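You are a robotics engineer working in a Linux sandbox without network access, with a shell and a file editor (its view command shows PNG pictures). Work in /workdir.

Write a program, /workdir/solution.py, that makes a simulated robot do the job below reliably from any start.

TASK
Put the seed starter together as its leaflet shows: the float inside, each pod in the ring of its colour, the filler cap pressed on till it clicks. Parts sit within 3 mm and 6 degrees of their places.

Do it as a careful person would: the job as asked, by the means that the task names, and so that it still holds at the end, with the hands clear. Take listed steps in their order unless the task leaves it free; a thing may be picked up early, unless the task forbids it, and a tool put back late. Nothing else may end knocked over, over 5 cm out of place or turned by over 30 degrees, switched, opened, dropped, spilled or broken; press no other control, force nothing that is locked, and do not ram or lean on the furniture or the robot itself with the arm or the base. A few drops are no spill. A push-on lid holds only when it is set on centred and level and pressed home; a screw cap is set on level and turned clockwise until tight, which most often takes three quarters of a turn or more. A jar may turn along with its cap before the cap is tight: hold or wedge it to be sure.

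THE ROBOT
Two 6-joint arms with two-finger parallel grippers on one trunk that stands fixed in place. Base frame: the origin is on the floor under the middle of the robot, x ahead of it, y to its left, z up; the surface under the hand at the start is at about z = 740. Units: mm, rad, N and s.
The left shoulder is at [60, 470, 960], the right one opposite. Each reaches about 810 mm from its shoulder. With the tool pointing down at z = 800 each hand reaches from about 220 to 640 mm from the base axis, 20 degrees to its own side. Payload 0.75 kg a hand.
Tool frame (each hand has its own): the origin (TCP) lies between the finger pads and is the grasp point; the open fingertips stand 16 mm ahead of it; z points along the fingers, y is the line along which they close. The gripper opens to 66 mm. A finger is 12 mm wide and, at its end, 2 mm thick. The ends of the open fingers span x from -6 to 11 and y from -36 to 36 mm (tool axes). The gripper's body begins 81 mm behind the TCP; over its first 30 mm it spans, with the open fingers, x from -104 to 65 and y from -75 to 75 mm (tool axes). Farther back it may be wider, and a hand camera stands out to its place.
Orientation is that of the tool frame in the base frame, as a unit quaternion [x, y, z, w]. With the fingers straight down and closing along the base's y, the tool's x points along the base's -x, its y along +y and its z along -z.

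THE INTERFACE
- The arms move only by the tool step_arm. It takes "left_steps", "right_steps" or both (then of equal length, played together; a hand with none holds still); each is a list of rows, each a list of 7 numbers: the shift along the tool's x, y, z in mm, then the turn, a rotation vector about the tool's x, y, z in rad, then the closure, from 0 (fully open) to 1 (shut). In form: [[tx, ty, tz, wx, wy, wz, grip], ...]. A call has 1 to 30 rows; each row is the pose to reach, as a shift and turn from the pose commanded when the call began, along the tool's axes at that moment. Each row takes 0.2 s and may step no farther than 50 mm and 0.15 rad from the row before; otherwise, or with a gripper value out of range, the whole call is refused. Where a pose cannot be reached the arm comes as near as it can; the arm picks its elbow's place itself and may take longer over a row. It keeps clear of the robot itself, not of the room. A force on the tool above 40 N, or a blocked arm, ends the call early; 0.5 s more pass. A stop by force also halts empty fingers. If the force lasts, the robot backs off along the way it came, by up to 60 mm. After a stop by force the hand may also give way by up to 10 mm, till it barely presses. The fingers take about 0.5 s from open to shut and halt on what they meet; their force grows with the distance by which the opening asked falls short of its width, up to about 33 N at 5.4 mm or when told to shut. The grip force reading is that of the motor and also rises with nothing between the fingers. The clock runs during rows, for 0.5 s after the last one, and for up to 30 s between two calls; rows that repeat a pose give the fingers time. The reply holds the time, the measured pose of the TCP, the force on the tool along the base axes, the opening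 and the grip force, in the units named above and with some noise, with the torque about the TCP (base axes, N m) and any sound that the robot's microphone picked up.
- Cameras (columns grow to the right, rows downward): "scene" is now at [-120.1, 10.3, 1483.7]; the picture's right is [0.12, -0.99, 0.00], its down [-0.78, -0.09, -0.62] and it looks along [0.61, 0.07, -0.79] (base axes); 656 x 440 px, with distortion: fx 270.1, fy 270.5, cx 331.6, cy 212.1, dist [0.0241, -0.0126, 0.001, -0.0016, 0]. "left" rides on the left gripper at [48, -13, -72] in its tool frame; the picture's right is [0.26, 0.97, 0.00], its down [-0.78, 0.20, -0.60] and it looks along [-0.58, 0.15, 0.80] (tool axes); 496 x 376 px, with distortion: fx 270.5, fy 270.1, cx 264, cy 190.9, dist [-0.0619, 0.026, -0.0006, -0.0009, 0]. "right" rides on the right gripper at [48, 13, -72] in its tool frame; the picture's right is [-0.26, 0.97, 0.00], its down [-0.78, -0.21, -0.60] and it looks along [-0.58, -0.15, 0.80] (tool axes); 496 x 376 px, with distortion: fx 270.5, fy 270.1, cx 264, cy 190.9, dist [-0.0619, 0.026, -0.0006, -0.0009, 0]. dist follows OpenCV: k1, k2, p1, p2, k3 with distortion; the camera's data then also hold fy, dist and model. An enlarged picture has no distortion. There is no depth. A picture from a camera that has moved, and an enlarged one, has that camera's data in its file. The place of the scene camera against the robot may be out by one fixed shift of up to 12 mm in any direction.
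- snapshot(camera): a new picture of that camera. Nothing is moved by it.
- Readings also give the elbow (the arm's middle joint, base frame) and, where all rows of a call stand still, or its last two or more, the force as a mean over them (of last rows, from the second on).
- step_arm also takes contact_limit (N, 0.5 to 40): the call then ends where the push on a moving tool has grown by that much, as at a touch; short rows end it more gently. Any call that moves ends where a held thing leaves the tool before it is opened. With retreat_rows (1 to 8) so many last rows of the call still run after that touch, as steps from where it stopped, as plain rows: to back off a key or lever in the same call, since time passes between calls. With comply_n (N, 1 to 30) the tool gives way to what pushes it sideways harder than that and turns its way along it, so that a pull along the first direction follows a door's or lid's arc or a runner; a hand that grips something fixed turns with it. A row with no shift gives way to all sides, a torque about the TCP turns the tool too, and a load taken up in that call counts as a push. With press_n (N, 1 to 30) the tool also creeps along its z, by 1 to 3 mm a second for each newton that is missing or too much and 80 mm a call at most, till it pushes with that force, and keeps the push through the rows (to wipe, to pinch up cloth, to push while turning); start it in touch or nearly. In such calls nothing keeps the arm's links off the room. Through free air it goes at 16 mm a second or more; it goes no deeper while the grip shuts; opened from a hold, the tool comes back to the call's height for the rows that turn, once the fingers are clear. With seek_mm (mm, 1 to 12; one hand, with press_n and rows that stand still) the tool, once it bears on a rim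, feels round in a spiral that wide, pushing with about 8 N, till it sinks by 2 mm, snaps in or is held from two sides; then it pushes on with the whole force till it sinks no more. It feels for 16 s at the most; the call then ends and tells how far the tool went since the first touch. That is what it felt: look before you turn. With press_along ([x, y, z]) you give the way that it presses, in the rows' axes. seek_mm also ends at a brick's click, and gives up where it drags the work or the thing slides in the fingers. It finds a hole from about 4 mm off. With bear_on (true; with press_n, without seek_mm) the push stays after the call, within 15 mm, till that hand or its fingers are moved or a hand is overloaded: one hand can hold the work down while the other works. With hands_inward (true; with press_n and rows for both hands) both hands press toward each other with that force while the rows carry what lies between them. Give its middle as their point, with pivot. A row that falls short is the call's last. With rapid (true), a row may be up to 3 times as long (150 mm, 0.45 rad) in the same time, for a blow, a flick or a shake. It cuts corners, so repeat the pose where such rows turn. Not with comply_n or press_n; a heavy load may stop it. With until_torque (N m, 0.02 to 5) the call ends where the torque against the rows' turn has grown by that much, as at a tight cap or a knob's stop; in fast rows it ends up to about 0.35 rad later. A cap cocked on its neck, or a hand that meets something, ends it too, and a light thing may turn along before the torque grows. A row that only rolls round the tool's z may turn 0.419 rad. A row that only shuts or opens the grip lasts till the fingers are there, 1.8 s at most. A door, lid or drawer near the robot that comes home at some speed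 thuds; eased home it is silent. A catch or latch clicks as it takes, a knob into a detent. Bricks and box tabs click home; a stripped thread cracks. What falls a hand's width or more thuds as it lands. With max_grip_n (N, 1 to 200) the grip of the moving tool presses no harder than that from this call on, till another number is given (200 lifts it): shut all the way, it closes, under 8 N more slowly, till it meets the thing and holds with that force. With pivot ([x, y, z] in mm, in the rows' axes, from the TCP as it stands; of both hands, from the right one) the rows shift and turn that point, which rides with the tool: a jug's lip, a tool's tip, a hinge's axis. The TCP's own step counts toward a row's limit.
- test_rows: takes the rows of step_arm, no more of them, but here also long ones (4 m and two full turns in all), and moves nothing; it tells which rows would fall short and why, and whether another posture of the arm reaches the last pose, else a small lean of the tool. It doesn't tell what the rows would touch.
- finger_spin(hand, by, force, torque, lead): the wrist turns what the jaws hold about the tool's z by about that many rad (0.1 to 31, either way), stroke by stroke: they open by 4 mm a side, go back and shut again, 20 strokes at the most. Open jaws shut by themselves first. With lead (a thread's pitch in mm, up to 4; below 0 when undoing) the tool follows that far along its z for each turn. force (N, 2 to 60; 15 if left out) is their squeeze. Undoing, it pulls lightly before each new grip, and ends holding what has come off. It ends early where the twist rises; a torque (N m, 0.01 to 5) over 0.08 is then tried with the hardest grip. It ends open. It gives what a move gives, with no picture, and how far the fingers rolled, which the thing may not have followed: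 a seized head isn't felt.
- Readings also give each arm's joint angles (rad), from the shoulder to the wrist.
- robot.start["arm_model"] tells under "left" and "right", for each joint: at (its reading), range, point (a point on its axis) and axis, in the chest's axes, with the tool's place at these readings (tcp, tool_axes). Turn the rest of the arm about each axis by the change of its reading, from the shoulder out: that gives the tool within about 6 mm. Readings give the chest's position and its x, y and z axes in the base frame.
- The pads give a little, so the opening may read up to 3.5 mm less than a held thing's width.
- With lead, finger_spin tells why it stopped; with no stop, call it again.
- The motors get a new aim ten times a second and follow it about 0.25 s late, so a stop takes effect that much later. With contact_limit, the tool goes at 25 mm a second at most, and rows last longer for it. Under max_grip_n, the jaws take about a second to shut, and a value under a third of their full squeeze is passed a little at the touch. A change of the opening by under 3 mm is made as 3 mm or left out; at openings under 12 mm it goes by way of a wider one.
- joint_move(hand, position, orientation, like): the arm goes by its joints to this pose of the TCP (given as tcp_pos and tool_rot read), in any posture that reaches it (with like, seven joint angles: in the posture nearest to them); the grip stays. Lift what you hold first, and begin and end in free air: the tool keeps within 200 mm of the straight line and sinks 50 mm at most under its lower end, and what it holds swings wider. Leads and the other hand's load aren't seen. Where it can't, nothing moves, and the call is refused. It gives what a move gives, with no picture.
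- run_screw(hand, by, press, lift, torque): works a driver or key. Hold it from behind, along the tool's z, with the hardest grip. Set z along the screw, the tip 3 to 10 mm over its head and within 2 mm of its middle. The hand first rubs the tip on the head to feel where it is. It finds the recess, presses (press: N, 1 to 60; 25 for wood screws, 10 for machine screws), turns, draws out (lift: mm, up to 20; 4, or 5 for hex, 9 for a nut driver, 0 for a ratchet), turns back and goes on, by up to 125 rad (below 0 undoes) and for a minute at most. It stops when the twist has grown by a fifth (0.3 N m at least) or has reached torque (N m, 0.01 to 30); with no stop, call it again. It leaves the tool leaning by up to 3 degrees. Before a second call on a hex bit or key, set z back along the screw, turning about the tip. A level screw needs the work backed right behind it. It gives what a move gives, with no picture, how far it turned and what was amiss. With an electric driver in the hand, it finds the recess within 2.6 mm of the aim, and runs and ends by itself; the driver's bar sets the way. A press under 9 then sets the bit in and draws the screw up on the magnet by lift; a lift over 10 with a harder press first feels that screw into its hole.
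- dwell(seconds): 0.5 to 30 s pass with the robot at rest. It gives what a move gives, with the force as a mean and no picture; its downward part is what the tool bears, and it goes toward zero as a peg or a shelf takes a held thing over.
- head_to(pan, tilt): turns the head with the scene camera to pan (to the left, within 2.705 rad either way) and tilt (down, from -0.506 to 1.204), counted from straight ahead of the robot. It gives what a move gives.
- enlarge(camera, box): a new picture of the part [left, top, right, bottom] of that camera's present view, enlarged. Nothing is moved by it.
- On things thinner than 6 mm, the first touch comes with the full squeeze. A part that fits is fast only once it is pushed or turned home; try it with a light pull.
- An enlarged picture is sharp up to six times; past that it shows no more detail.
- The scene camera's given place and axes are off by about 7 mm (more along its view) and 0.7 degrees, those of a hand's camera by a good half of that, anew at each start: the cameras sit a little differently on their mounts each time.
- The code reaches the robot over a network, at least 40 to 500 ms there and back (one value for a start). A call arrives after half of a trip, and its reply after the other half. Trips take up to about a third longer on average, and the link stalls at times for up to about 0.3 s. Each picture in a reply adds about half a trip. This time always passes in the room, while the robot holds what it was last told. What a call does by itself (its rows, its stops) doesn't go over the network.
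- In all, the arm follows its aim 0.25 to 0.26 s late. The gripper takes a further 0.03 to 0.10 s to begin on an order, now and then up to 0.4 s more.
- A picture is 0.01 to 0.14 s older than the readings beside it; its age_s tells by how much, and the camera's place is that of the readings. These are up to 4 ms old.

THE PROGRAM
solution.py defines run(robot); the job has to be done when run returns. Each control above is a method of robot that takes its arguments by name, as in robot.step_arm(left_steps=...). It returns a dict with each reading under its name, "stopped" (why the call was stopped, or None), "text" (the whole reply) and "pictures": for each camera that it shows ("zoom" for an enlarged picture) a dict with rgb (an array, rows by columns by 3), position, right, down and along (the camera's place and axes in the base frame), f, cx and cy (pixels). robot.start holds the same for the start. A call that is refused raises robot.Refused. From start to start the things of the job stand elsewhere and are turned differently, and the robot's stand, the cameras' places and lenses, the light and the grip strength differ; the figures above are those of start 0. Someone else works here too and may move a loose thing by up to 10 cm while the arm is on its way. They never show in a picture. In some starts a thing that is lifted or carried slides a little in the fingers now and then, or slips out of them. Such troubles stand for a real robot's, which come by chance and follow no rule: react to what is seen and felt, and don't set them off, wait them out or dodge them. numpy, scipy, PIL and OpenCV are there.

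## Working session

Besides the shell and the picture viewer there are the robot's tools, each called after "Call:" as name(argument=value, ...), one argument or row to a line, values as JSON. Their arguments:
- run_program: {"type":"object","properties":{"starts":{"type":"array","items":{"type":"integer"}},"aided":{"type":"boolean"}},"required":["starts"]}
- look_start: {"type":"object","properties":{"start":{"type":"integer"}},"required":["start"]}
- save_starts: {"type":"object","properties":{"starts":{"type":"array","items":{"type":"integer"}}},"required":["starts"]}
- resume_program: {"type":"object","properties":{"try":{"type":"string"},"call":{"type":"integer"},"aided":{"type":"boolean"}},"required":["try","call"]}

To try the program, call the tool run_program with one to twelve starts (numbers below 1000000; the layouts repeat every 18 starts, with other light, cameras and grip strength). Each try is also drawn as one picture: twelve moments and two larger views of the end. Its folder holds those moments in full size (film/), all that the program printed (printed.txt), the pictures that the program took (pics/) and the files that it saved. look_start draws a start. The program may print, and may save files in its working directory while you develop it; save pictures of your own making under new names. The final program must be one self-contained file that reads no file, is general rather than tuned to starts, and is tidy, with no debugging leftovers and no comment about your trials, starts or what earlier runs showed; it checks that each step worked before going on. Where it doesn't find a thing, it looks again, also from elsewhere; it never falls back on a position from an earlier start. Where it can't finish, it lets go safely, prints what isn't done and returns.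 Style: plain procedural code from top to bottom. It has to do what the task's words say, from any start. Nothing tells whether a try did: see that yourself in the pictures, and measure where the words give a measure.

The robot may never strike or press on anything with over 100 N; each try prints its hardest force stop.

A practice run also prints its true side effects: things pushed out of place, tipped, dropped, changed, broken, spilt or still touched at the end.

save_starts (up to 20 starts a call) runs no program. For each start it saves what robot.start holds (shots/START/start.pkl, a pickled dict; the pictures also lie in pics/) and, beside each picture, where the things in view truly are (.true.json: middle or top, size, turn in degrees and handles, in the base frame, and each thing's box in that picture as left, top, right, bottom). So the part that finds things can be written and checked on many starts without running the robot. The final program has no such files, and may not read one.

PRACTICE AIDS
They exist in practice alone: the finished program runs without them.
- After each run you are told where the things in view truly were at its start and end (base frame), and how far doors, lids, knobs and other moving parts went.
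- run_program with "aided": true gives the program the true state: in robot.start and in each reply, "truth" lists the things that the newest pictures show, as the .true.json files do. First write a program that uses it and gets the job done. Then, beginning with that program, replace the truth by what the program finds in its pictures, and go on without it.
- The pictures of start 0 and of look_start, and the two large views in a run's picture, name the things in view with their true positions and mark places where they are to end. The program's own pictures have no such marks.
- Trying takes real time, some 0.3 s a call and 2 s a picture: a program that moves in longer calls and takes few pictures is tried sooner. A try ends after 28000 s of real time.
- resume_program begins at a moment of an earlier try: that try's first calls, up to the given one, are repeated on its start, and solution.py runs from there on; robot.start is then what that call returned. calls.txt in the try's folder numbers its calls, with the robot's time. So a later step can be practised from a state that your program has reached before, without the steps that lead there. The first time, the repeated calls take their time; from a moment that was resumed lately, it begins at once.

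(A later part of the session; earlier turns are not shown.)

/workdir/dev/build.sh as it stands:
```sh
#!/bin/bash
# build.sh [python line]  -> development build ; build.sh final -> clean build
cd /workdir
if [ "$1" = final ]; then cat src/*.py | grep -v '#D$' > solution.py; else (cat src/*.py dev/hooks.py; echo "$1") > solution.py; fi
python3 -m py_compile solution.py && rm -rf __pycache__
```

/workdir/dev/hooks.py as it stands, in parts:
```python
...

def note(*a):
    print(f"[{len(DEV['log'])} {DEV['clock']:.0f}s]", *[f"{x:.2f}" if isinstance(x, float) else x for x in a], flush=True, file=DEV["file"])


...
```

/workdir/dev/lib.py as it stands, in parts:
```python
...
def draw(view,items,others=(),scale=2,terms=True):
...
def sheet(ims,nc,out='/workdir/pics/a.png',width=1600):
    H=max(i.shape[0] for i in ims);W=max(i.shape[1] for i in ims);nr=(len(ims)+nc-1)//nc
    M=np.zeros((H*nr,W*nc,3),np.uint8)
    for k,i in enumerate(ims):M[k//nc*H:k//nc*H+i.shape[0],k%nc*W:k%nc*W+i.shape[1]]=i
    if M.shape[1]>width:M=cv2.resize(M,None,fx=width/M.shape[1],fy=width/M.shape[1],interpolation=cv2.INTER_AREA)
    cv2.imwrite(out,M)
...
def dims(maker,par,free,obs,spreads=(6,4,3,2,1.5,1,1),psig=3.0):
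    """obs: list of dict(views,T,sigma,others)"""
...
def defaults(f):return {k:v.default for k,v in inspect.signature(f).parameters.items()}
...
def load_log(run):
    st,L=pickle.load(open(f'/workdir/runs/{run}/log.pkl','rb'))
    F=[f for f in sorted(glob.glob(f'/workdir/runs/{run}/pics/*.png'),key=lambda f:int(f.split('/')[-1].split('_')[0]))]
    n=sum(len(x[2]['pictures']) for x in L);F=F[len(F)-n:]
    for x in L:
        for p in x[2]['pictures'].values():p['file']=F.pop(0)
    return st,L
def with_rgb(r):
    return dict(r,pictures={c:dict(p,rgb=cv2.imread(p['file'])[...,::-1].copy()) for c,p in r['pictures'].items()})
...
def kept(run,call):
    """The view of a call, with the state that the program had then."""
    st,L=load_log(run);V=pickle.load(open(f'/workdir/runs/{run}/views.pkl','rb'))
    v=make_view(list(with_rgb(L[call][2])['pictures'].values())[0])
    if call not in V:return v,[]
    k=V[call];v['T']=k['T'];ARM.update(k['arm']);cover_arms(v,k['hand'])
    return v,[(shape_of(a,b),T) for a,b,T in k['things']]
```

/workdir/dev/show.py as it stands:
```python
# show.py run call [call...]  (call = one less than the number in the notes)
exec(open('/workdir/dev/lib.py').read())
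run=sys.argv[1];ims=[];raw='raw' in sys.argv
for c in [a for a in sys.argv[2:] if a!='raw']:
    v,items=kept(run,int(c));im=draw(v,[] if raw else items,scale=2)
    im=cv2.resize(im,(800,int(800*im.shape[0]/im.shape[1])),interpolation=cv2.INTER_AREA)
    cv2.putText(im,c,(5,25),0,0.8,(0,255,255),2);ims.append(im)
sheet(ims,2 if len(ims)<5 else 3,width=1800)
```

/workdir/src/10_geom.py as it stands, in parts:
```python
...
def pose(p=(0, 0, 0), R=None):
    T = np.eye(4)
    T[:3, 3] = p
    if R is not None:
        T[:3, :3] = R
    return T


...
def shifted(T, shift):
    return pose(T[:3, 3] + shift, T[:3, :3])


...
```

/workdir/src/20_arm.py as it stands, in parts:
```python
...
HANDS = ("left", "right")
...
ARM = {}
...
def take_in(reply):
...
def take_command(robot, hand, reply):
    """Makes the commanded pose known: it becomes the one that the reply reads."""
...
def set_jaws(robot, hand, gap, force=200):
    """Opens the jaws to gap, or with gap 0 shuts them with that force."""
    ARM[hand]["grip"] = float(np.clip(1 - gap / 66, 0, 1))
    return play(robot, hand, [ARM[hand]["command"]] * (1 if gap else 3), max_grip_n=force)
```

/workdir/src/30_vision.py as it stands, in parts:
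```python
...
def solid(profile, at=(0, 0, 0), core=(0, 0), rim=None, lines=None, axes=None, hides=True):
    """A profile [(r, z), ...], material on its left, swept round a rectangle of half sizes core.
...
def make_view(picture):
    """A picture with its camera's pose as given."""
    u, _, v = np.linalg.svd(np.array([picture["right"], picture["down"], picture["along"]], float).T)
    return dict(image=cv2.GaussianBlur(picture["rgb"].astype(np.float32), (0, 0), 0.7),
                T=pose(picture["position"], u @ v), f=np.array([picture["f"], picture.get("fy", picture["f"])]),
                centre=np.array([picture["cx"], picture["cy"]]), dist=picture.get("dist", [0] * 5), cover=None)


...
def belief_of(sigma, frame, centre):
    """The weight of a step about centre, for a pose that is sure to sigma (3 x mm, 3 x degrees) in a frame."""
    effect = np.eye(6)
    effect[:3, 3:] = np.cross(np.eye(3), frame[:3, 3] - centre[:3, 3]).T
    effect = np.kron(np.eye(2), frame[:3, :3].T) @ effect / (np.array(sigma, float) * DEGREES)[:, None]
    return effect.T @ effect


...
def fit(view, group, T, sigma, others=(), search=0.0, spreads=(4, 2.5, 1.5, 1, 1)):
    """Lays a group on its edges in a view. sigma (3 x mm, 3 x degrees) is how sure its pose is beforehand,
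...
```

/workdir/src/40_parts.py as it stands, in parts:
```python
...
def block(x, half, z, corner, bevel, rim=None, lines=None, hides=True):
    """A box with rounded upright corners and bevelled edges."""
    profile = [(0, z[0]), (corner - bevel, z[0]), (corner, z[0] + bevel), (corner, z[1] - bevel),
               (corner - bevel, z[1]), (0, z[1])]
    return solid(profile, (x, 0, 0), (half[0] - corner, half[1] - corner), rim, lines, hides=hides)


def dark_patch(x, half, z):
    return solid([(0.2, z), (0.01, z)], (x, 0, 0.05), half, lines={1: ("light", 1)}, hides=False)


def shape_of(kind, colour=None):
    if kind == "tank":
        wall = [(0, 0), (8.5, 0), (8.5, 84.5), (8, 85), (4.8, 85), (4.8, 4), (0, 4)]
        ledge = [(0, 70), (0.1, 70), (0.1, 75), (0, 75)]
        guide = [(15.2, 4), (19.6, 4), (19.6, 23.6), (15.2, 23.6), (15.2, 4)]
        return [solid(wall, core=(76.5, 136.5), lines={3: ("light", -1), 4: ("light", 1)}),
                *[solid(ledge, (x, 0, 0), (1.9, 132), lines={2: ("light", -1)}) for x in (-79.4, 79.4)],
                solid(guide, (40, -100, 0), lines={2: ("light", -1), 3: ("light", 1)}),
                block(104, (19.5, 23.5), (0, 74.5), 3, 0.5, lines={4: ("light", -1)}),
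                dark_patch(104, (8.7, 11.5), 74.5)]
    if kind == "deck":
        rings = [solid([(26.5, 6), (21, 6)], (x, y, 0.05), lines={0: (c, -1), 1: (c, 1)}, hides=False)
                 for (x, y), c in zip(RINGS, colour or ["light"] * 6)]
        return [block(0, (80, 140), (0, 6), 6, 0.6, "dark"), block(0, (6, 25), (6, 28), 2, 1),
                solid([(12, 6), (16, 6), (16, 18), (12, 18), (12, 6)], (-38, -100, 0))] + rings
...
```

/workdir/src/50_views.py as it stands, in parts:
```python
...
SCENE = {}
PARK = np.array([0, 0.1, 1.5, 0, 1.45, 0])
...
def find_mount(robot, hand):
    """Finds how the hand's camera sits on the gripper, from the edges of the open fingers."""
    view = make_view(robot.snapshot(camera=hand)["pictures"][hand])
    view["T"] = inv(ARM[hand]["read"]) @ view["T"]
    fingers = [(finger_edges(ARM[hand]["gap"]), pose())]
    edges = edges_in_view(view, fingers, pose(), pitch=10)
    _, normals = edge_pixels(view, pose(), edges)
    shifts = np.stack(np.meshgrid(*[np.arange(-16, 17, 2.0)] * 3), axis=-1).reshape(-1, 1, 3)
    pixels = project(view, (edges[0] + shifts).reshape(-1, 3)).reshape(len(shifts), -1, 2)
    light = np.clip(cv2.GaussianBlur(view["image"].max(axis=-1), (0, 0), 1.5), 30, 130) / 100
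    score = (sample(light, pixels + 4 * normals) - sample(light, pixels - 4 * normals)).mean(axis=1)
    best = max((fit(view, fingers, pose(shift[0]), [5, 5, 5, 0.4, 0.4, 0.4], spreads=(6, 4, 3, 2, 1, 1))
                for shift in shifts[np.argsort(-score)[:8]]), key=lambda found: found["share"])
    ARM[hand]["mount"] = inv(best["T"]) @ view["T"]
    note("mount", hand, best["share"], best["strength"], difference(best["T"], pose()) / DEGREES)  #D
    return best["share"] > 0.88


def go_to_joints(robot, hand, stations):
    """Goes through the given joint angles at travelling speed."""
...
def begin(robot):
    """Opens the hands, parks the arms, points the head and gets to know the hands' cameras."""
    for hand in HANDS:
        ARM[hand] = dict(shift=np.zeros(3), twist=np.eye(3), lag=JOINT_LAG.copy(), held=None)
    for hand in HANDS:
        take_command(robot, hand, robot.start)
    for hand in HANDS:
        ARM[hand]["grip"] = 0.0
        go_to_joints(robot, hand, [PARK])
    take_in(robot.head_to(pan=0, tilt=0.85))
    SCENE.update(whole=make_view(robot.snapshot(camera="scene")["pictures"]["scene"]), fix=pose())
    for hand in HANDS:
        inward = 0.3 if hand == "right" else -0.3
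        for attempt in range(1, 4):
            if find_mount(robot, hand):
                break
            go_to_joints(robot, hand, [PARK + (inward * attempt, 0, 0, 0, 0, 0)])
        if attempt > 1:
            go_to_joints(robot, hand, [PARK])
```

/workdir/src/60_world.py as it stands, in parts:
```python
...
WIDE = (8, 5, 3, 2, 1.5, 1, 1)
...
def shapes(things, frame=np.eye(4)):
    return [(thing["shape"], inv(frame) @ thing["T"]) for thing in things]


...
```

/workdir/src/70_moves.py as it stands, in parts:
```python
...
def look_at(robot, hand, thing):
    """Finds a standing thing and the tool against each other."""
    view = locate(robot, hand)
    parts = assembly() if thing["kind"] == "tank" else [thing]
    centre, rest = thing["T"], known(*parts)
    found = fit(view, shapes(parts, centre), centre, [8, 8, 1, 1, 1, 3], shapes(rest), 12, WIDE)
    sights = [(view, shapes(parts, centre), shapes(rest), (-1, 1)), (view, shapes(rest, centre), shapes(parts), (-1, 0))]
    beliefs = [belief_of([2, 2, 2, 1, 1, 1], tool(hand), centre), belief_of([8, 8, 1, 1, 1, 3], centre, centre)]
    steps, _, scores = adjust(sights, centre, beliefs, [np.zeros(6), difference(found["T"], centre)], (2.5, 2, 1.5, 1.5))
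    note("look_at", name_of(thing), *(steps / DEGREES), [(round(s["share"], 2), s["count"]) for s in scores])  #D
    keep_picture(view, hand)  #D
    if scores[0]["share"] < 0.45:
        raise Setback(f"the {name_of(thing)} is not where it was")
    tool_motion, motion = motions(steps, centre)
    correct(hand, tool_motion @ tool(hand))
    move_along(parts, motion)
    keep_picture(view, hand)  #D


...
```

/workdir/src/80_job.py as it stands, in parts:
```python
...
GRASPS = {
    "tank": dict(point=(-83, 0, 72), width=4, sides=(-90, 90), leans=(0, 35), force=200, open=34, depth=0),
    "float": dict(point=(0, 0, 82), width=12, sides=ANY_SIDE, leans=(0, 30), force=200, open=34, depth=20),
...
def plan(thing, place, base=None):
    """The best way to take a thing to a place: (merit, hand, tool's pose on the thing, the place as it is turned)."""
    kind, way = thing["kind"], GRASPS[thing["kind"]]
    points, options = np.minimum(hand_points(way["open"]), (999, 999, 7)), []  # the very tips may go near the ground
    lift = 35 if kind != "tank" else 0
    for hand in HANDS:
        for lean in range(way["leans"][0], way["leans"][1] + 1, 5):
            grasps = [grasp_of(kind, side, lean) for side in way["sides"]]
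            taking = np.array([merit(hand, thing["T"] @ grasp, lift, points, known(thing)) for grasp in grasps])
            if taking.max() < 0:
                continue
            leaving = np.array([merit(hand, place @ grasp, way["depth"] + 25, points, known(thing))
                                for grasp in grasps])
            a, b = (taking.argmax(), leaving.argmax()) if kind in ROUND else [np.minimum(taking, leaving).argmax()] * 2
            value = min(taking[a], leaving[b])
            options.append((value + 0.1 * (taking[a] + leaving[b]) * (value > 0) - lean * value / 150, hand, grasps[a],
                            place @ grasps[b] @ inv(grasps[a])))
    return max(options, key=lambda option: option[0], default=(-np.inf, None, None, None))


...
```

View /workdir/pics/a.png

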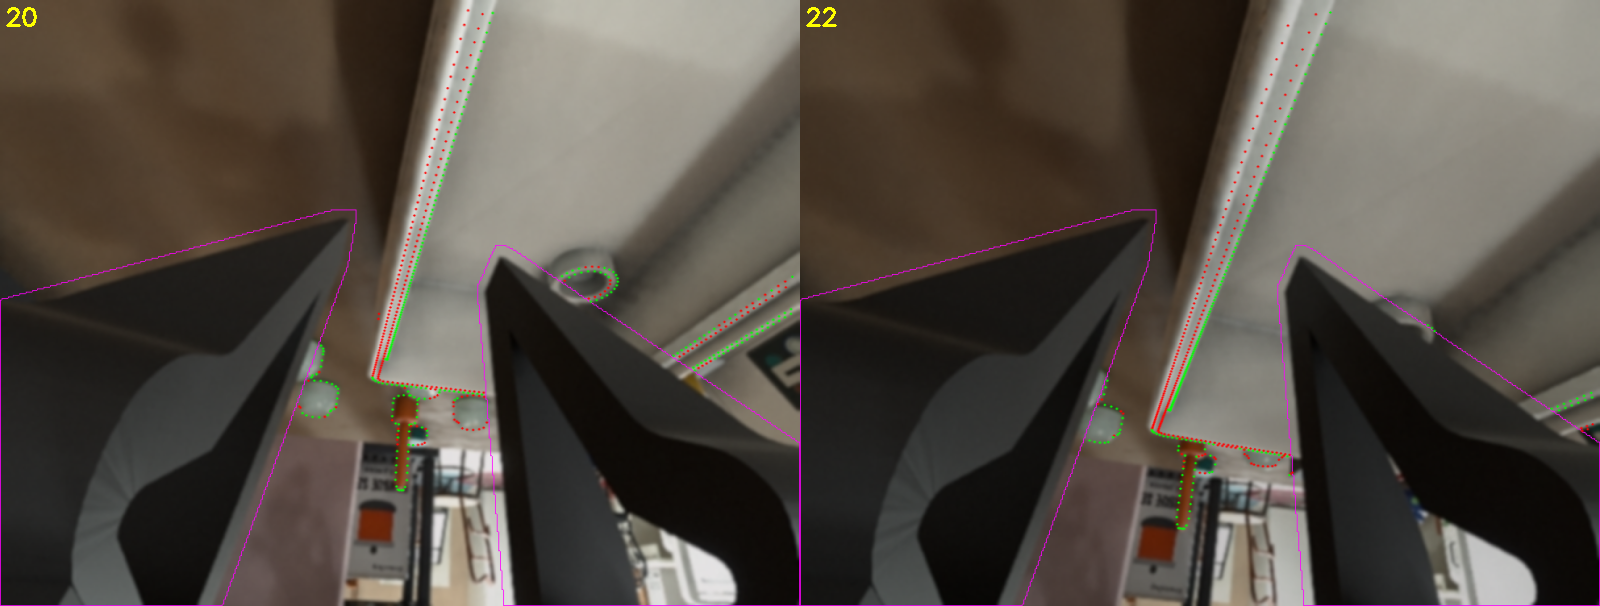

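```bash
cd /workdir; cat > /tmp/d.py <<'E'
exec(open('/workdir/dev/lib.py').read())
def maker(lx=75.5,lz=75,w=3.7,gx=40,gy=-100,gr=15.2,gR=19.6,gz=23.6):
    wall = [(0, 0), (8.5, 0), (8.5, 84.5), (8, 85), (8.5-w, 85), (8.5-w, 4), (0, 4)]
    ledge = [(0, 70), (0.1, 70), (0.1, lz), (0, lz)]
    guide = [(gr, 4), (gR, 4), (gR, gz), (gr, gz), (gr, 4)]
    return [solid(wall, core=(76.5, 136.5), lines={3: ("light", -1), 4: ("light", 1)}),
                *[solid(ledge, (x*(lx+3), 0, 0), (2.9, 132), lines={2: ("light", -1)}) for x in (-1,1)],
                solid(guide, (gx,gy, 0), lines={2: ("light", -1), 3: ("light", 1)}),
                block(104, (19.5, 23.5), (0, 74.5), 3, 0.5, lines={4: ("light", -1)}),
                dark_patch(104, (8.7, 11.5), 74.5)]
obs=[]
v,it=kept('010_start2',20);T=it[0][1]
v2,it2=kept('010_start2',22)
obs.append(dict(views=[v],T=shifted(T,(-2,0,0)),sigma=[3,3,3,1,1,1]))
obs.append(dict(views=[v2],T=shifted(it2[0][1],(-2,0,0)),sigma=[3,3,3,1,1,1]))
st,L=load_log('010_start2')
for c in (17,):
    z=make_view(with_rgb(L[c][2])['pictures']['zoom']);obs.append(dict(views=[z],T=shifted(T,(0,0,-14)),sigma=[9,9,9,1,1,1]))
p=dims(maker,defaults(maker),['lx','lz','w'],obs,spreads=(8,6,4,3,2,1.5,1,1))
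sheet([draw(o['views'][0],[(maker(**p),o['T'])]) for o in obs],2)
E
python3 /tmp/d.py
```

```text
1739/1959 lx=76.16(0.10) lz=75.88(0.16) w=2.50(0.09)
```

View /workdir/pics/a.png

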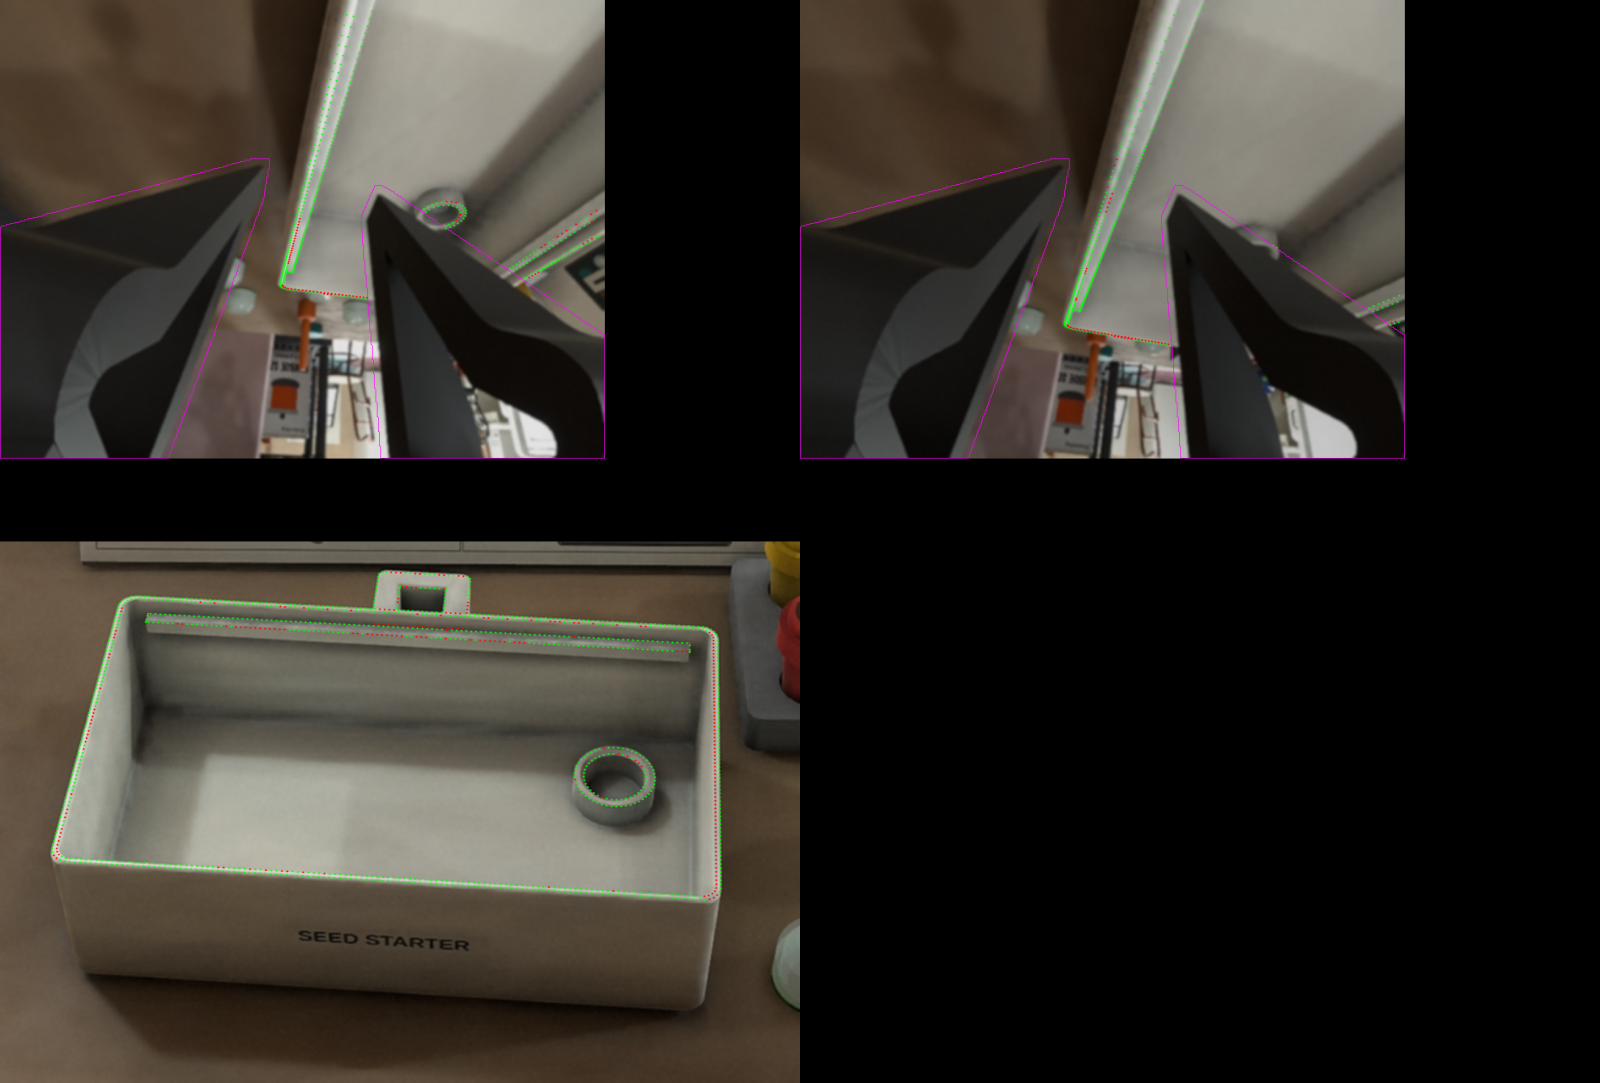

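```bash
cd /workdir; python3 - <<'E'
s=open('src/40_parts.py').read()
s=s.replace("(8, 85), (4.8, 85), (4.8, 4), (0, 4)]","(8, 85), (5.5, 85), (5.5, 4), (0, 4)]")
s=s.replace("ledge = [(0, 70), (0.1, 70), (0.1, 75), (0, 75)]","ledge = [(0, 70), (0.1, 70), (0.1, 75.3), (0, 75.3)]")
s=s.replace("(1.9, 132), lines={2: (\"light\", -1)}) for x in (-79.4, 79.4)]","(2.9, 132), lines={2: (\"light\", -1)}) for x in (-79, 79)]")
open('src/40_parts.py','w').write(s)
s=open('src/50_views.py').read()
s=s.replace('''    """Finds how the hand's camera sits on the gripper, from the edges of the open fingers."""
    view = make_view(robot.snapshot(camera=hand)["pictures"][hand])
''','''    """Finds how the hand's camera sits on the gripper, from the edges of the open fingers. The lightest of all
    pictures so far is kept for each pixel, so that only the fingers stay dark."""
    view = make_view(robot.snapshot(camera=hand)["pictures"][hand])
    view["image"] = ARM[hand]["backdrop"] = np.maximum(view["image"], ARM[hand]["backdrop"])
''')
s=s.replace('''        take_command(robot, hand, robot.start)
''','''        take_command(robot, hand, robot.start)
''')
s=s.replace("held=None)","held=None, backdrop=0)")
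open('src/50_views.py','w').write(s)
E
cat > /tmp/m.py <<'E'
exec(open('/workdir/dev/lib.py').read())
ims=[]
class One:
    def __init__(s,r):s.r=r
    def snapshot(s,camera):return s.r
for run in ['010_start2','008_start0','009_start8','009_start1','009_start3','009_start11','009_start14','008_start6']:
    st,L=load_log(run);S=pickle.load(open(f"/workdir/shots/{run.split('start')[1]}/start.pkl",'rb'))
    for h in HANDS:ARM[h]=dict(shift=np.zeros(3),twist=np.eye(3),held=None,backdrop=0)
    print(run)
    h='right'
    take_in(S);find_mount(One(S),h)
    last=None
    for n,a,r in L[:12]:
        if 'left_tcp_pos' in r:take_in(r)
        if n=='snapshot' and a['camera']==h:
            find_mount(One(with_rgb(r)),h)
    ims.append(ARM[h]['backdrop'][...,::-1].astype(np.uint8))
sheet(ims,4)
E
python3 /tmp/m.py
```

```text
010_start2
mount right 0.9879518 0.8158584 [-3.69  3.69  0.21 -0.36 -0.03 -0.01]
mount right 1.0 0.8265084 [-3.57  3.04  0.33 -0.35 -0.08 -0.05]
mount right 1.0 0.82939655 [-3.74  3.24  0.35 -0.44 -0.04 -0.05]
008_start0
mount right 1.0 0.7997223 [ 0.06 -0.87  5.29  0.24  0.11 -0.34]
mount right 1.0 0.82149607 [ 0.3  -1.04  5.25  0.18  0.11 -0.29]
009_start8
mount right 0.98214287 0.8187043 [ 0.72  2.46  1.73 -0.06 -0.27 -0.18]
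mount right 0.99404764 0.8395007 [ 0.57  2.13  1.44 -0.15 -0.36 -0.1 ]
009_start1
mount right 0.99404764 0.836604 [-0.2   2.13  2.15 -0.15  0.18 -0.07]
mount right 0.99404764 0.82811785 [-0.17  1.92  2.03 -0.11  0.16 -0.07]
009_start3
mount right 0.9485577 0.7804417 [-8.15  0.56  5.62 -0.01 -0.23 -0.32]
mount right 0.9819955 0.8144276 [-8.32  0.21  5.49 -0.09 -0.23 -0.25]
009_start11
mount right 0.97604793 0.813768 [-3.7   2.85 -1.65 -0.24 -0.31 -0.51]
mount right 0.994012 0.8394064 [-3.92  3.   -2.07 -0.2  -0.35 -0.53]
009_start14
mount right 0.9939759 0.81292874 [-2.18  2.94  0.76  0.1  -0.16 -0.21]
mount right 0.9939759 0.8234773 [-1.97  2.87  0.61  0.12 -0.2  -0.23]
008_start6
mount right 0.99435025 0.80899745 [  5.03   6.9  -11.16  -0.05   0.03  -0.29]
mount right 0.99435025 0.80911183 [  5.19   6.69 -11.34  -0.01   0.03  -0.44]
mount right 1.0 0.8188523 [  5.04   6.88 -11.14  -0.01  -0.05  -0.33]
mount right 1.0 0.8325022 [  5.05   7.16 -11.08   0.01   0.01  -0.4 ]
```

View /workdir/pics/a.png

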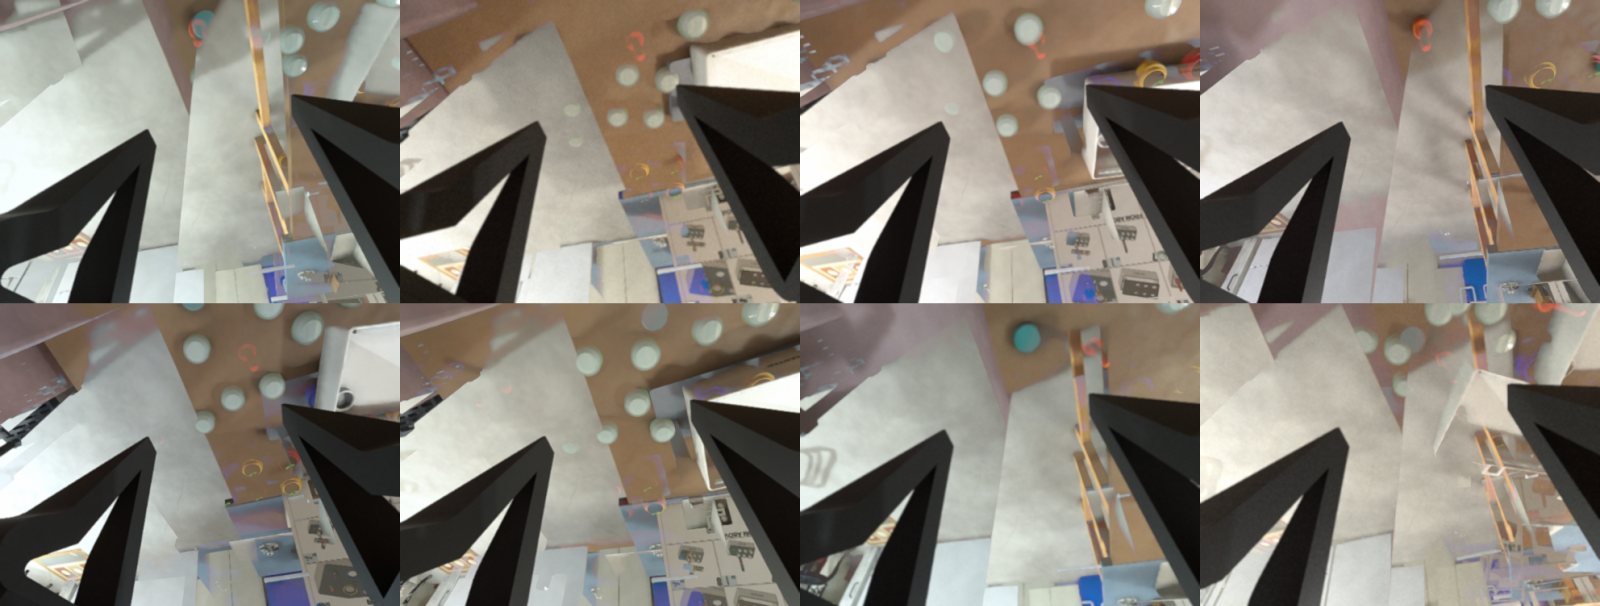

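```bash
cd /workdir; python3 - <<'E'
s=open('src/50_views.py').read()
s=s.replace('''best["share"] > 0.88''','''best["share"] > 0.95''')
i=s.index('''    for hand in HANDS:
        ARM[hand]["grip"] = 0.0''')
s=s[:i]+'''    for hand, inward in zip(HANDS, (-1, 1)):
        set_jaws(robot, hand, 66)
        find_mount(robot, hand)
        for turn in (0, 0.3, 0.6):
            go_to_joints(robot, hand, [PARK + (inward * turn, 0, 0, 0, 0, 0)])
            if find_mount(robot, hand):
                break
        if turn:
            go_to_joints(robot, hand, [PARK])
    take_in(robot.head_to(pan=0, tilt=0.85))
    SCENE.update(whole=make_view(robot.snapshot(camera="scene")["pictures"]["scene"]), fix=pose())
'''
open('src/50_views.py','w').write(s)
s=open('src/70_moves.py').read()
s=s.replace('''    found = fit(view, shapes(parts, centre), centre, [8, 8, 1, 1, 1, 3], shapes(rest), 12, WIDE)
''','''    found = fit(view, shapes(parts, centre), centre, [3, 3, 1, 0.5, 0.5, 1], shapes(rest))
    if found["share"] < 0.6:
        found = max(found, fit(view, shapes(parts, centre), centre, [8, 8, 1, 0.5, 0.5, 3], shapes(rest), 12, WIDE),
                    key=lambda found: found["share"])
''')
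s=s.replace("belief_of([8, 8, 1, 1, 1, 3], centre, centre)","belief_of([4, 4, 1, 0.5, 0.5, 2], centre, centre)")
open('src/70_moves.py','w').write(s)
s=open('src/80_job.py').read()
s=s.replace("point=(-83, 0, 72), width=4","point=(-80.5, 0, 70), width=9")
open('src/80_job.py','w').write(s)
s=open('dev/hooks.py').read()
s=s.replace('''*[f"{x:.2f}" if isinstance(x, float) else x for x in a]''','''*[short(x) for x in a]''')
s=s.replace('''def note(*a):''','''def short(x):
    if isinstance(x, (float, np.floating)):
        return f"{x:.2f}"
    if isinstance(x, np.ndarray):
        return "[" + " ".join(f"{v:.1f}" for v in x.ravel()) + "]"
    if isinstance(x, (list, tuple)):
        return "(" + " ".join(str(short(v)) for v in x) + ")"
    return x


def note(*a):''')
open('dev/hooks.py','w').write(s)
E
dev/build.sh 'DEV["until"]="cap"'
```

```text
(no output)
```

Call:
run_program(
  starts=[2],
)

```text
start 2: the program ran to its end; ended at 100 s after 93 calls; force stops 0; side effects: ss deck is still touched; picture: runs/011_start2/film.png
truly, at the start (base frame, mm): seed starter tank middle [531.0, 20.0, 782.0], turned -94.0 degrees; level float middle [459.0, -356.0, 790.0], turned -73.0 degrees; grow deck middle [467.0, 386.0, 754.0], turned -88.0 degrees; red seed pod middle [676.0, -254.0, 785.0], turned -90.0 degrees; pod dome middle [440.0, -172.0, 755.0], turned -81.0 degrees; blue seed pod middle [608.0, -321.0, 785.0], turned -90.0 degrees; pod dome middle [349.0, -248.0, 755.0], turned -82.0 degrees; yellow seed pod middle [677.0, -186.0, 785.0], turned -90.0 degrees; pod dome middle [360.0, -343.0, 755.0], turned -69.0 degrees; yellow seed pod middle [608.0, -253.0, 785.0], turned -90.0 degrees; pod dome middle [511.0, -199.0,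 755.0], turned -84.0 degrees; red seed pod middle [609.0, -185.0, 785.0], turned -90.0 degrees; pod dome middle [468.0, -265.0, 755.0], turned -75.0 degrees; blue seed pod middle [676.0, -322.0, 785.0], turned -90.0 degrees; pod dome middle [535.0, -351.0, 755.0], turned -118.0 degrees; lamp post middle [661.0, -385.0, 847.0], turned -90.0 degrees
truly, at the end (base frame, mm): seed starter tank middle [334.0, 16.0, 782.0], turned -89.0 degrees; level float middle [357.0, -83.0, 798.0], turned -52.0 degrees; grow deck middle [316.0, 16.0, 866.0], turned -89.0 degrees; red seed pod middle [676.0, -254.0, 785.0], turned -90.0 degrees; pod dome middle [440.0, -172.0, 755.0], turned -81.0 degrees; blue seed pod middle [608.0, -321.0, 785.0], turned -90.0 degrees; pod dome middle [349.0, -248.0, 755.0], turned -82.0 degrees; yellow seed pod middle [677.0, -186.0, 785.0], turned -90.0 degrees; pod dome middle [360.0, -343.0, 755.0], turned -69.0 degrees; yellow seed pod middle [608.0, -253.0, 785.0], turned -90.0 degrees; pod dome middle [511.0, -199.0, 755.0], turned -84.0 degrees; red seed pod middle [609.0, -185.0, 785.0], turned -90.0 degrees; pod dome middle [468.0, -265.0, 755.0], turned -75.0 degrees; blue seed pod middle [676.0, -322.0, 785.0], turned -90.0 degrees; pod dome middle [535.0, -351.0, 755.0], turned -118.0 degrees; lamp post middle [661.0, -385.0, 847.0], turned -90.0 degrees
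Traceback (most recent call last):
  File "solution.py", line 1487, in run
    _run(Logged(robot))
    ~~~~^^^^^^^^^^^^^^^
  File "solution.py", line 1429, in run
    fit_next(robot, missing[0])
    ~~~~~~~~^^^^^^^^^^^^^^^^^^^
  File "solution.py", line 1411, in fit_next
    return put_in(robot, hand, base, spot)
  File "solution.py", line 1344, in put_in
    line_up(robot, hand, base, spot, height, np.array(seat["leeway"]), seat["tip"])
    ~~~~~~~^^^^^^^^^^^^^^^^^^^^^^^^^^^^^^^^^^^^^^^^^^^^^^^^^^^^^^^^^^^^^^^^^^^^^^^^
  File "solution.py", line 1317, in line_up
    observe(robot, hand)
    ~~~~~~~^^^^^^^^^^^^^
  File "solution.py", line 1182, in observe
    raise Setback("the tank is not where it was")
<run_path>.Setback: the tank is not where it was
```

```bash
cd /workdir; grep -v "found" runs/011_start2/notes.txt | cut -c1-220
```

```text
[4 2s] mount left 0.91 0.68 [-3.5 -1.5 -1.9 0.3 -0.2 0.4]
[6 6s] mount left 0.97 0.79 [-3.5 -1.6 -2.3 0.4 -0.3 0.4]
[8 8s] mount right 0.99 0.82 [-3.5 3.8 0.7 -0.3 -0.1 -0.0]
[10 11s] mount right 1.00 0.82 [-4.4 3.4 0.6 -0.4 -0.2 -0.1]
[20 12s] level [0.0 0.0 13.7 -0.4 -0.1 0.0]
[20 12s] rings (red blue yellow yellow red blue)
[20 12s] ===== float
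[20 12s] plan tank 7.94 left
[20 12s] travel left [436.9 55.1 878.9] height 878.92 spare 0 (259 44)
[22 23s] locate 4 [1.8 1.2 0.4 -0.5 -2.9 -2.5] 0.84 426
[22 23s] look_at tank [0.7 0.9 -0.1 -0.0 -0.1 0.0] [0.8 0.6 -0.0 0.2 -0.2 0.2] ((0.84 340) (0.74 81))
[24 25s] locate 1 [-0.1 -0.0 -0.1 -0.1 0.4 0.1] 0.77 339
[24 25s] look_at tank [0.0 -0.1 0.1 0.0 -0.3 0.1] [0.1 0.5 0.1 -0.0 -0.3 0.1] ((0.76 275) (0.74 59))
[24 25s]   settle [0.1 -0.4 0.3 -0.1 -0.3 0.1]
[26 27s] locate 1 [-0.9 0.3 1.0 0.4 0.9 0.1] 0.77 348
[26 27s] look_at tank [2.5 -0.3 1.3 -0.5 -1.6 -0.2] [0.4 -1.0 0.5 -0.4 -0.2 -0.2] ((0.70 279) (0.79 36))
[26 27s]   settle [-1.0 -0.3 0.2 -0.4 0.4 -0.0]
[27 28s] shut tank 9.80 28.50
[30 36s] travel left [467.8 472.8 1044.6] height 874.50 spare 0 (35 257)
[37 40s] assembly [1.5 -2.5 0.3 -0.2 0.2 0.4] 0.69 487
[37 40s] ===== float
[37 40s] plan float [462.6 -349.6 739.9] 9.47 right 0.00
[37 40s] travel right [463.6 -352.1 893.9] height 893.93 spare 0 (203 45)
[39 46s] locate 1 [2.6 7.7 -1.4 1.3 -0.7 -1.3] 0.95 233
[39 46s] look_at float [0.4 -0.0 0.1 -0.1 0.5 -0.1] [1.1 -1.1 -1.0 -0.6 0.0 -0.1] ((0.92 73) (0.98 163))
[41 48s] locate 1 [0.4 -0.9 0.1 -0.1 -0.1 -0.2] 0.97 233
[41 48s] look_at float [0.3 0.0 0.0 -0.0 0.4 -0.1] [0.4 0.0 -0.3 0.1 0.3 -0.0] ((0.98 99) (0.95 134))
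[41 48s]   settle [-1.2 -0.1 -0.6 -0.0 0.3 0.3]
[43 49s] locate 1 [0.0 -0.4 -0.1 0.1 0.0 -0.1] 0.99 258
[43 49s] look_at float [0.1 0.0 -0.0 0.2 0.1 -0.0] [0.0 -0.0 -0.2 0.3 0.1 -0.0] ((0.97 122) (0.99 134))
[43 49s]   settle [-1.6 0.3 -0.4 -0.0 0.4 0.4]
[44 50s]   settle [1.3 1.2 0.5 0.2 -0.3 -0.2]
[45 51s]   settle [0.4 0.1 1.7 -0.0 -0.4 -0.1]
[46 52s]   settle [0.1 -0.7 2.1 -0.5 -0.2 -0.4]
[47 53s]   settle [1.2 0.9 1.4 -0.1 -0.5 0.1]
[48 54s]   settle [0.3 1.1 -0.9 -0.1 -0.1 0.1]
[49 55s] shut float 10.40 28.90
[50 56s] travel right [367.3 -79.5 881.9] height 1138.08 spare -0.93 (33 25)
[52 60s] assembly [-0.2 -0.0 0.4 -0.1 0.1 -0.1] 0.64 626
[53 60s] locate 1 [-0.1 1.5 -2.5 -0.6 0.0 0.3] 0.76 341
[53 60s] observe [0.4 -0.0 -0.8 0.7 0.1 0.5] [-1.0 1.0 0.5 0.3 0.3 -0.0] [-0.3 0.0 0.4 -0.1 0.0 -0.1] ((1.00 87) (1.00 58) (0.58 169) (0.64 628)) sd [0.3 0.2 0.6 0.3 0.3 2.0]
[54 62s]   settle [-0.9 -0.2 0.0 -0.0 0.0 -0.2]
[55 63s]   settle [0.3 1.8 2.6 0.1 -0.1 -1.8]
[56 64s]   settle [1.8 1.0 2.4 0.1 -0.4 -1.0]
[57 65s]   settle [1.1 -1.1 -2.6 -0.6 -0.1 0.1]
[58 65s]   settle [1.1 -0.3 -2.5 -0.4 -0.1 -0.3]
[59 66s]   settle [-1.2 1.3 -2.7 -0.1 0.3 0.1]
[60 67s]   settle [-0.0 0.3 -2.5 -0.3 0.1 1.2]
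[61 67s] assembly [-0.4 -0.1 0.3 -0.0 0.1 -0.0] 0.65 602
[62 67s] locate 1 [0.6 -1.3 -0.8 -1.0 0.2 -0.5] 0.78 312
[62 67s] observe [-1.0 1.6 1.4 1.0 -0.2 0.5] [-0.1 -0.0 0.1 -0.1 0.0 0.0] [-0.2 -0.1 0.2 -0.0 0.0 -0.0] ((0.96 82) (0.98 53) (0.62 165) (0.64 597)) sd [0.3 0.2 0.5 0.3 0.3 2.0]
[62 67s] lined [0.0 0.4 -2.7 -0.3 0.2 1.0]
[63 70s] down None (1.47 4.89 0.32) [-4.3 -4.6 12.0]
[64 70s] assembly [-0.1 0.1 0.3 0.0 0.0 0.0] 0.61 549
[65 70s] locate 1 [1.3 -1.9 -1.0 -0.8 -0.0 -0.4] 0.79 287
[65 70s] observe [0.1 2.0 -0.0 0.9 -0.3 0.9] [0.1 -0.6 0.1 -0.4 -0.1 0.0] [-0.0 0.9 -0.0 0.0 0.0 -0.0] ((0.89 66) (0.96 25) (0.47 118) (0.59 529)) sd [0.3 0.3 0.6 0.4 0.4 2.0]
[65 70s] seen (1.53 3.81 0.62)
[68 73s] locate 1 [-2.1 1.7 1.6 -0.6 0.3 -1.1] 0.76 545
[68 73s] look_at float [1.4 -1.5 -2.4 -0.2 -0.2 -0.0] [-0.1 0.4 1.9 0.2 0.0 -0.1] ((0.92 61) (0.68 435))
[68 73s] left [0.9 -2.6 -1.3 -0.6 -0.3 0.6]
[68 73s] travel right [472.5 -463.3 1039.4] height 889.23 spare 0 (33 195)
[75 78s] assembly [-0.3 -0.7 0.2 -0.0 -0.0 -0.1] 0.71 522
[75 78s] ===== deck
[75 78s] plan deck [471.0 392.2 740.3] 8.91 left 10.00
[75 78s] travel left [470.6 401.4 828.8] height 828.79 spare 0 (258 42)
[77 83s] locate 1 [2.0 3.2 -0.2 1.4 1.5 -0.2] 0.78 497
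[77 83s] look_at deck [0.2 0.5 -0.5 -0.1 -0.2 0.3] [0.2 0.6 -0.7 0.4 0.0 0.4] ((0.81 387) (0.76 111))
[79 85s] locate 1 [-0.1 0.2 -0.1 -0.1 -0.0 -0.2] 0.84 482
[79 85s] look_at deck [-3.6 1.1 0.3 0.0 -0.4 0.5] [-3.5 1.0 0.3 0.1 -0.3 0.4] ((0.84 446) (0.84 36))
[79 85s]   settle [-0.3 -0.8 -0.7 -0.1 0.2 0.3]
[81 87s] locate 1 [0.2 -0.1 -0.1 -0.1 0.1 -0.2] 0.87 456
[81 87s] look_at deck [-0.6 0.1 -0.2 0.0 0.2 -0.0] [-0.6 0.1 -0.3 -0.0 0.2 -0.0] ((0.84 429) (1.00 8))
[81 87s]   settle [-1.3 0.5 -0.9 0.3 0.3 0.1]
[82 88s] shut deck 13.60 29.40
[83 90s] travel left [321.6 20.5 900.2] height 892.26 spare 0 (31 30)
[85 94s] assembly [0.3 0.5 0.2 0.0 -0.0 0.1] 0.55 191
[86 94s] locate 2 [0.7 -3.3 4.1 -2.3 0.1 -0.4] 0.83 20
[86 94s] observe [2.5 -6.2 1.0 -1.9 -0.4 -0.1] [-0.1 0.4 -4.4 0.5 -0.0 0.1] [-0.0 0.0 0.1 0.0 -0.0 0.0] ((0.66 336) (0.96 637) (0.00 0) (0.56 193)) sd [0.5 0.4 0.8 0.3 0.4 0.2]
[87 96s]   settle [0.6 -1.0 3.1 -0.3 -0.2 -0.2]
[88 96s]   settle [0.7 -2.3 3.3 -0.5 -0.4 -0.1]
[89 97s]   settle [0.5 -1.3 3.2 -0.3 -0.3 0.0]
[90 98s]   settle [0.8 -0.6 0.6 0.1 -0.3 0.2]
[91 99s]   settle [-0.5 1.2 -1.4 0.7 0.1 0.1]
[92 100s]   settle [0.6 0.2 -1.7 0.4 -0.1 0.2]
[93 100s] assembly [-0.8 -0.3 0.1 0.0 0.0 -0.4] 0.42 142
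[93 100s] real 97.54 cpu 16.37
```

```bash
cd /workdir; python3 dev/show.py 011_start2 60 61 84 85
```

```text
(no output)
```

View /workdir/pics/a.png

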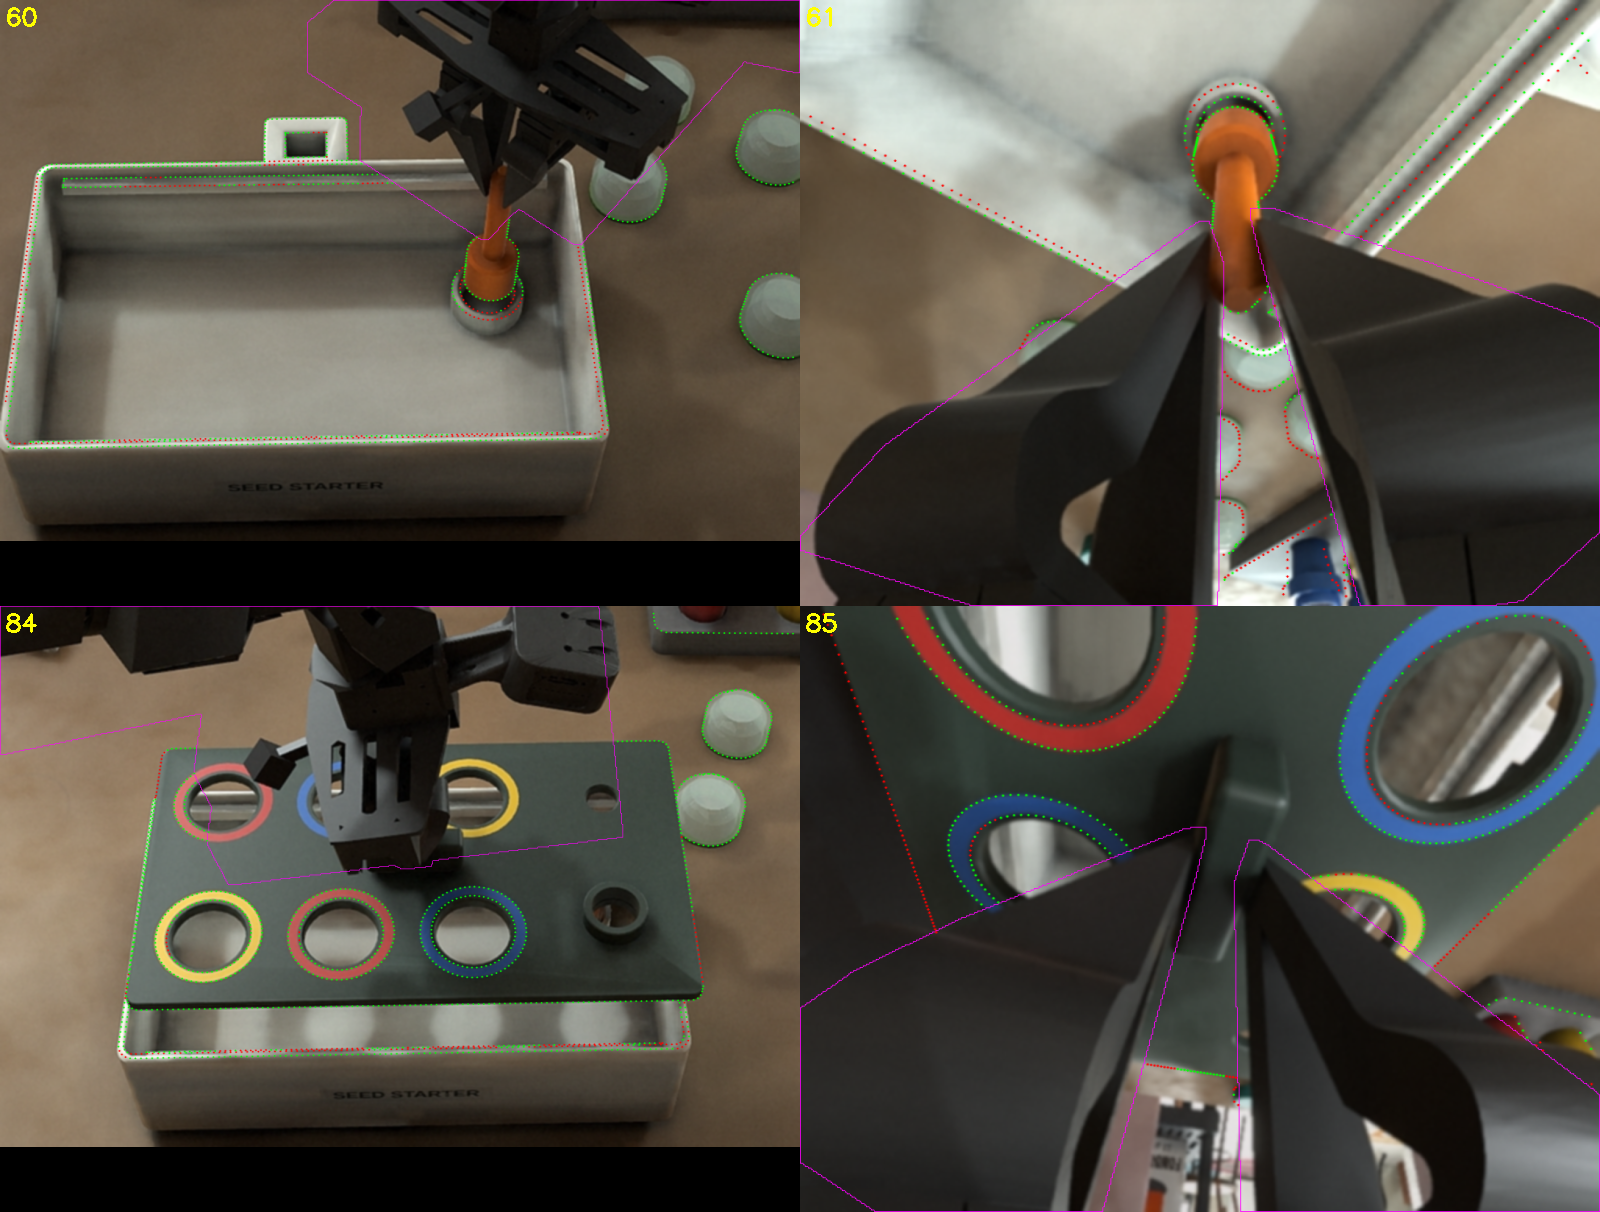

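```bash
cd /workdir; cat > /tmp/d.py <<'E'
exec(open('/workdir/dev/lib.py').read())
st,L=load_log('011_start2')
def im(c):return cv2.imread(list(L[c][2]['pictures'].values())[0]['file'])
a=im(60);print(a.shape)
s=a.shape[1]/800
def cr(a,x0,y0,x1,y1,s=s):
    c=a[int(y0*s):int(y1*s),int(x0*s):int(x1*s)];f=min(530/c.shape[1],440/c.shape[0]);return cv2.resize(c,None,fx=f,fy=f,interpolation=cv2.INTER_CUBIC)
b=im(67);c=im(84)
sheet([cr(a,250,105,370,205),cr(a,0,150,120,250),cr(a,520,380,640,540),cr(a,430,240,550,350),cv2.resize(b,None,fx=1.07,fy=1.07),cr(c,560,150,720,360)],3)
E
python3 /tmp/d.py
```

```text
(444, 656, 3)
```

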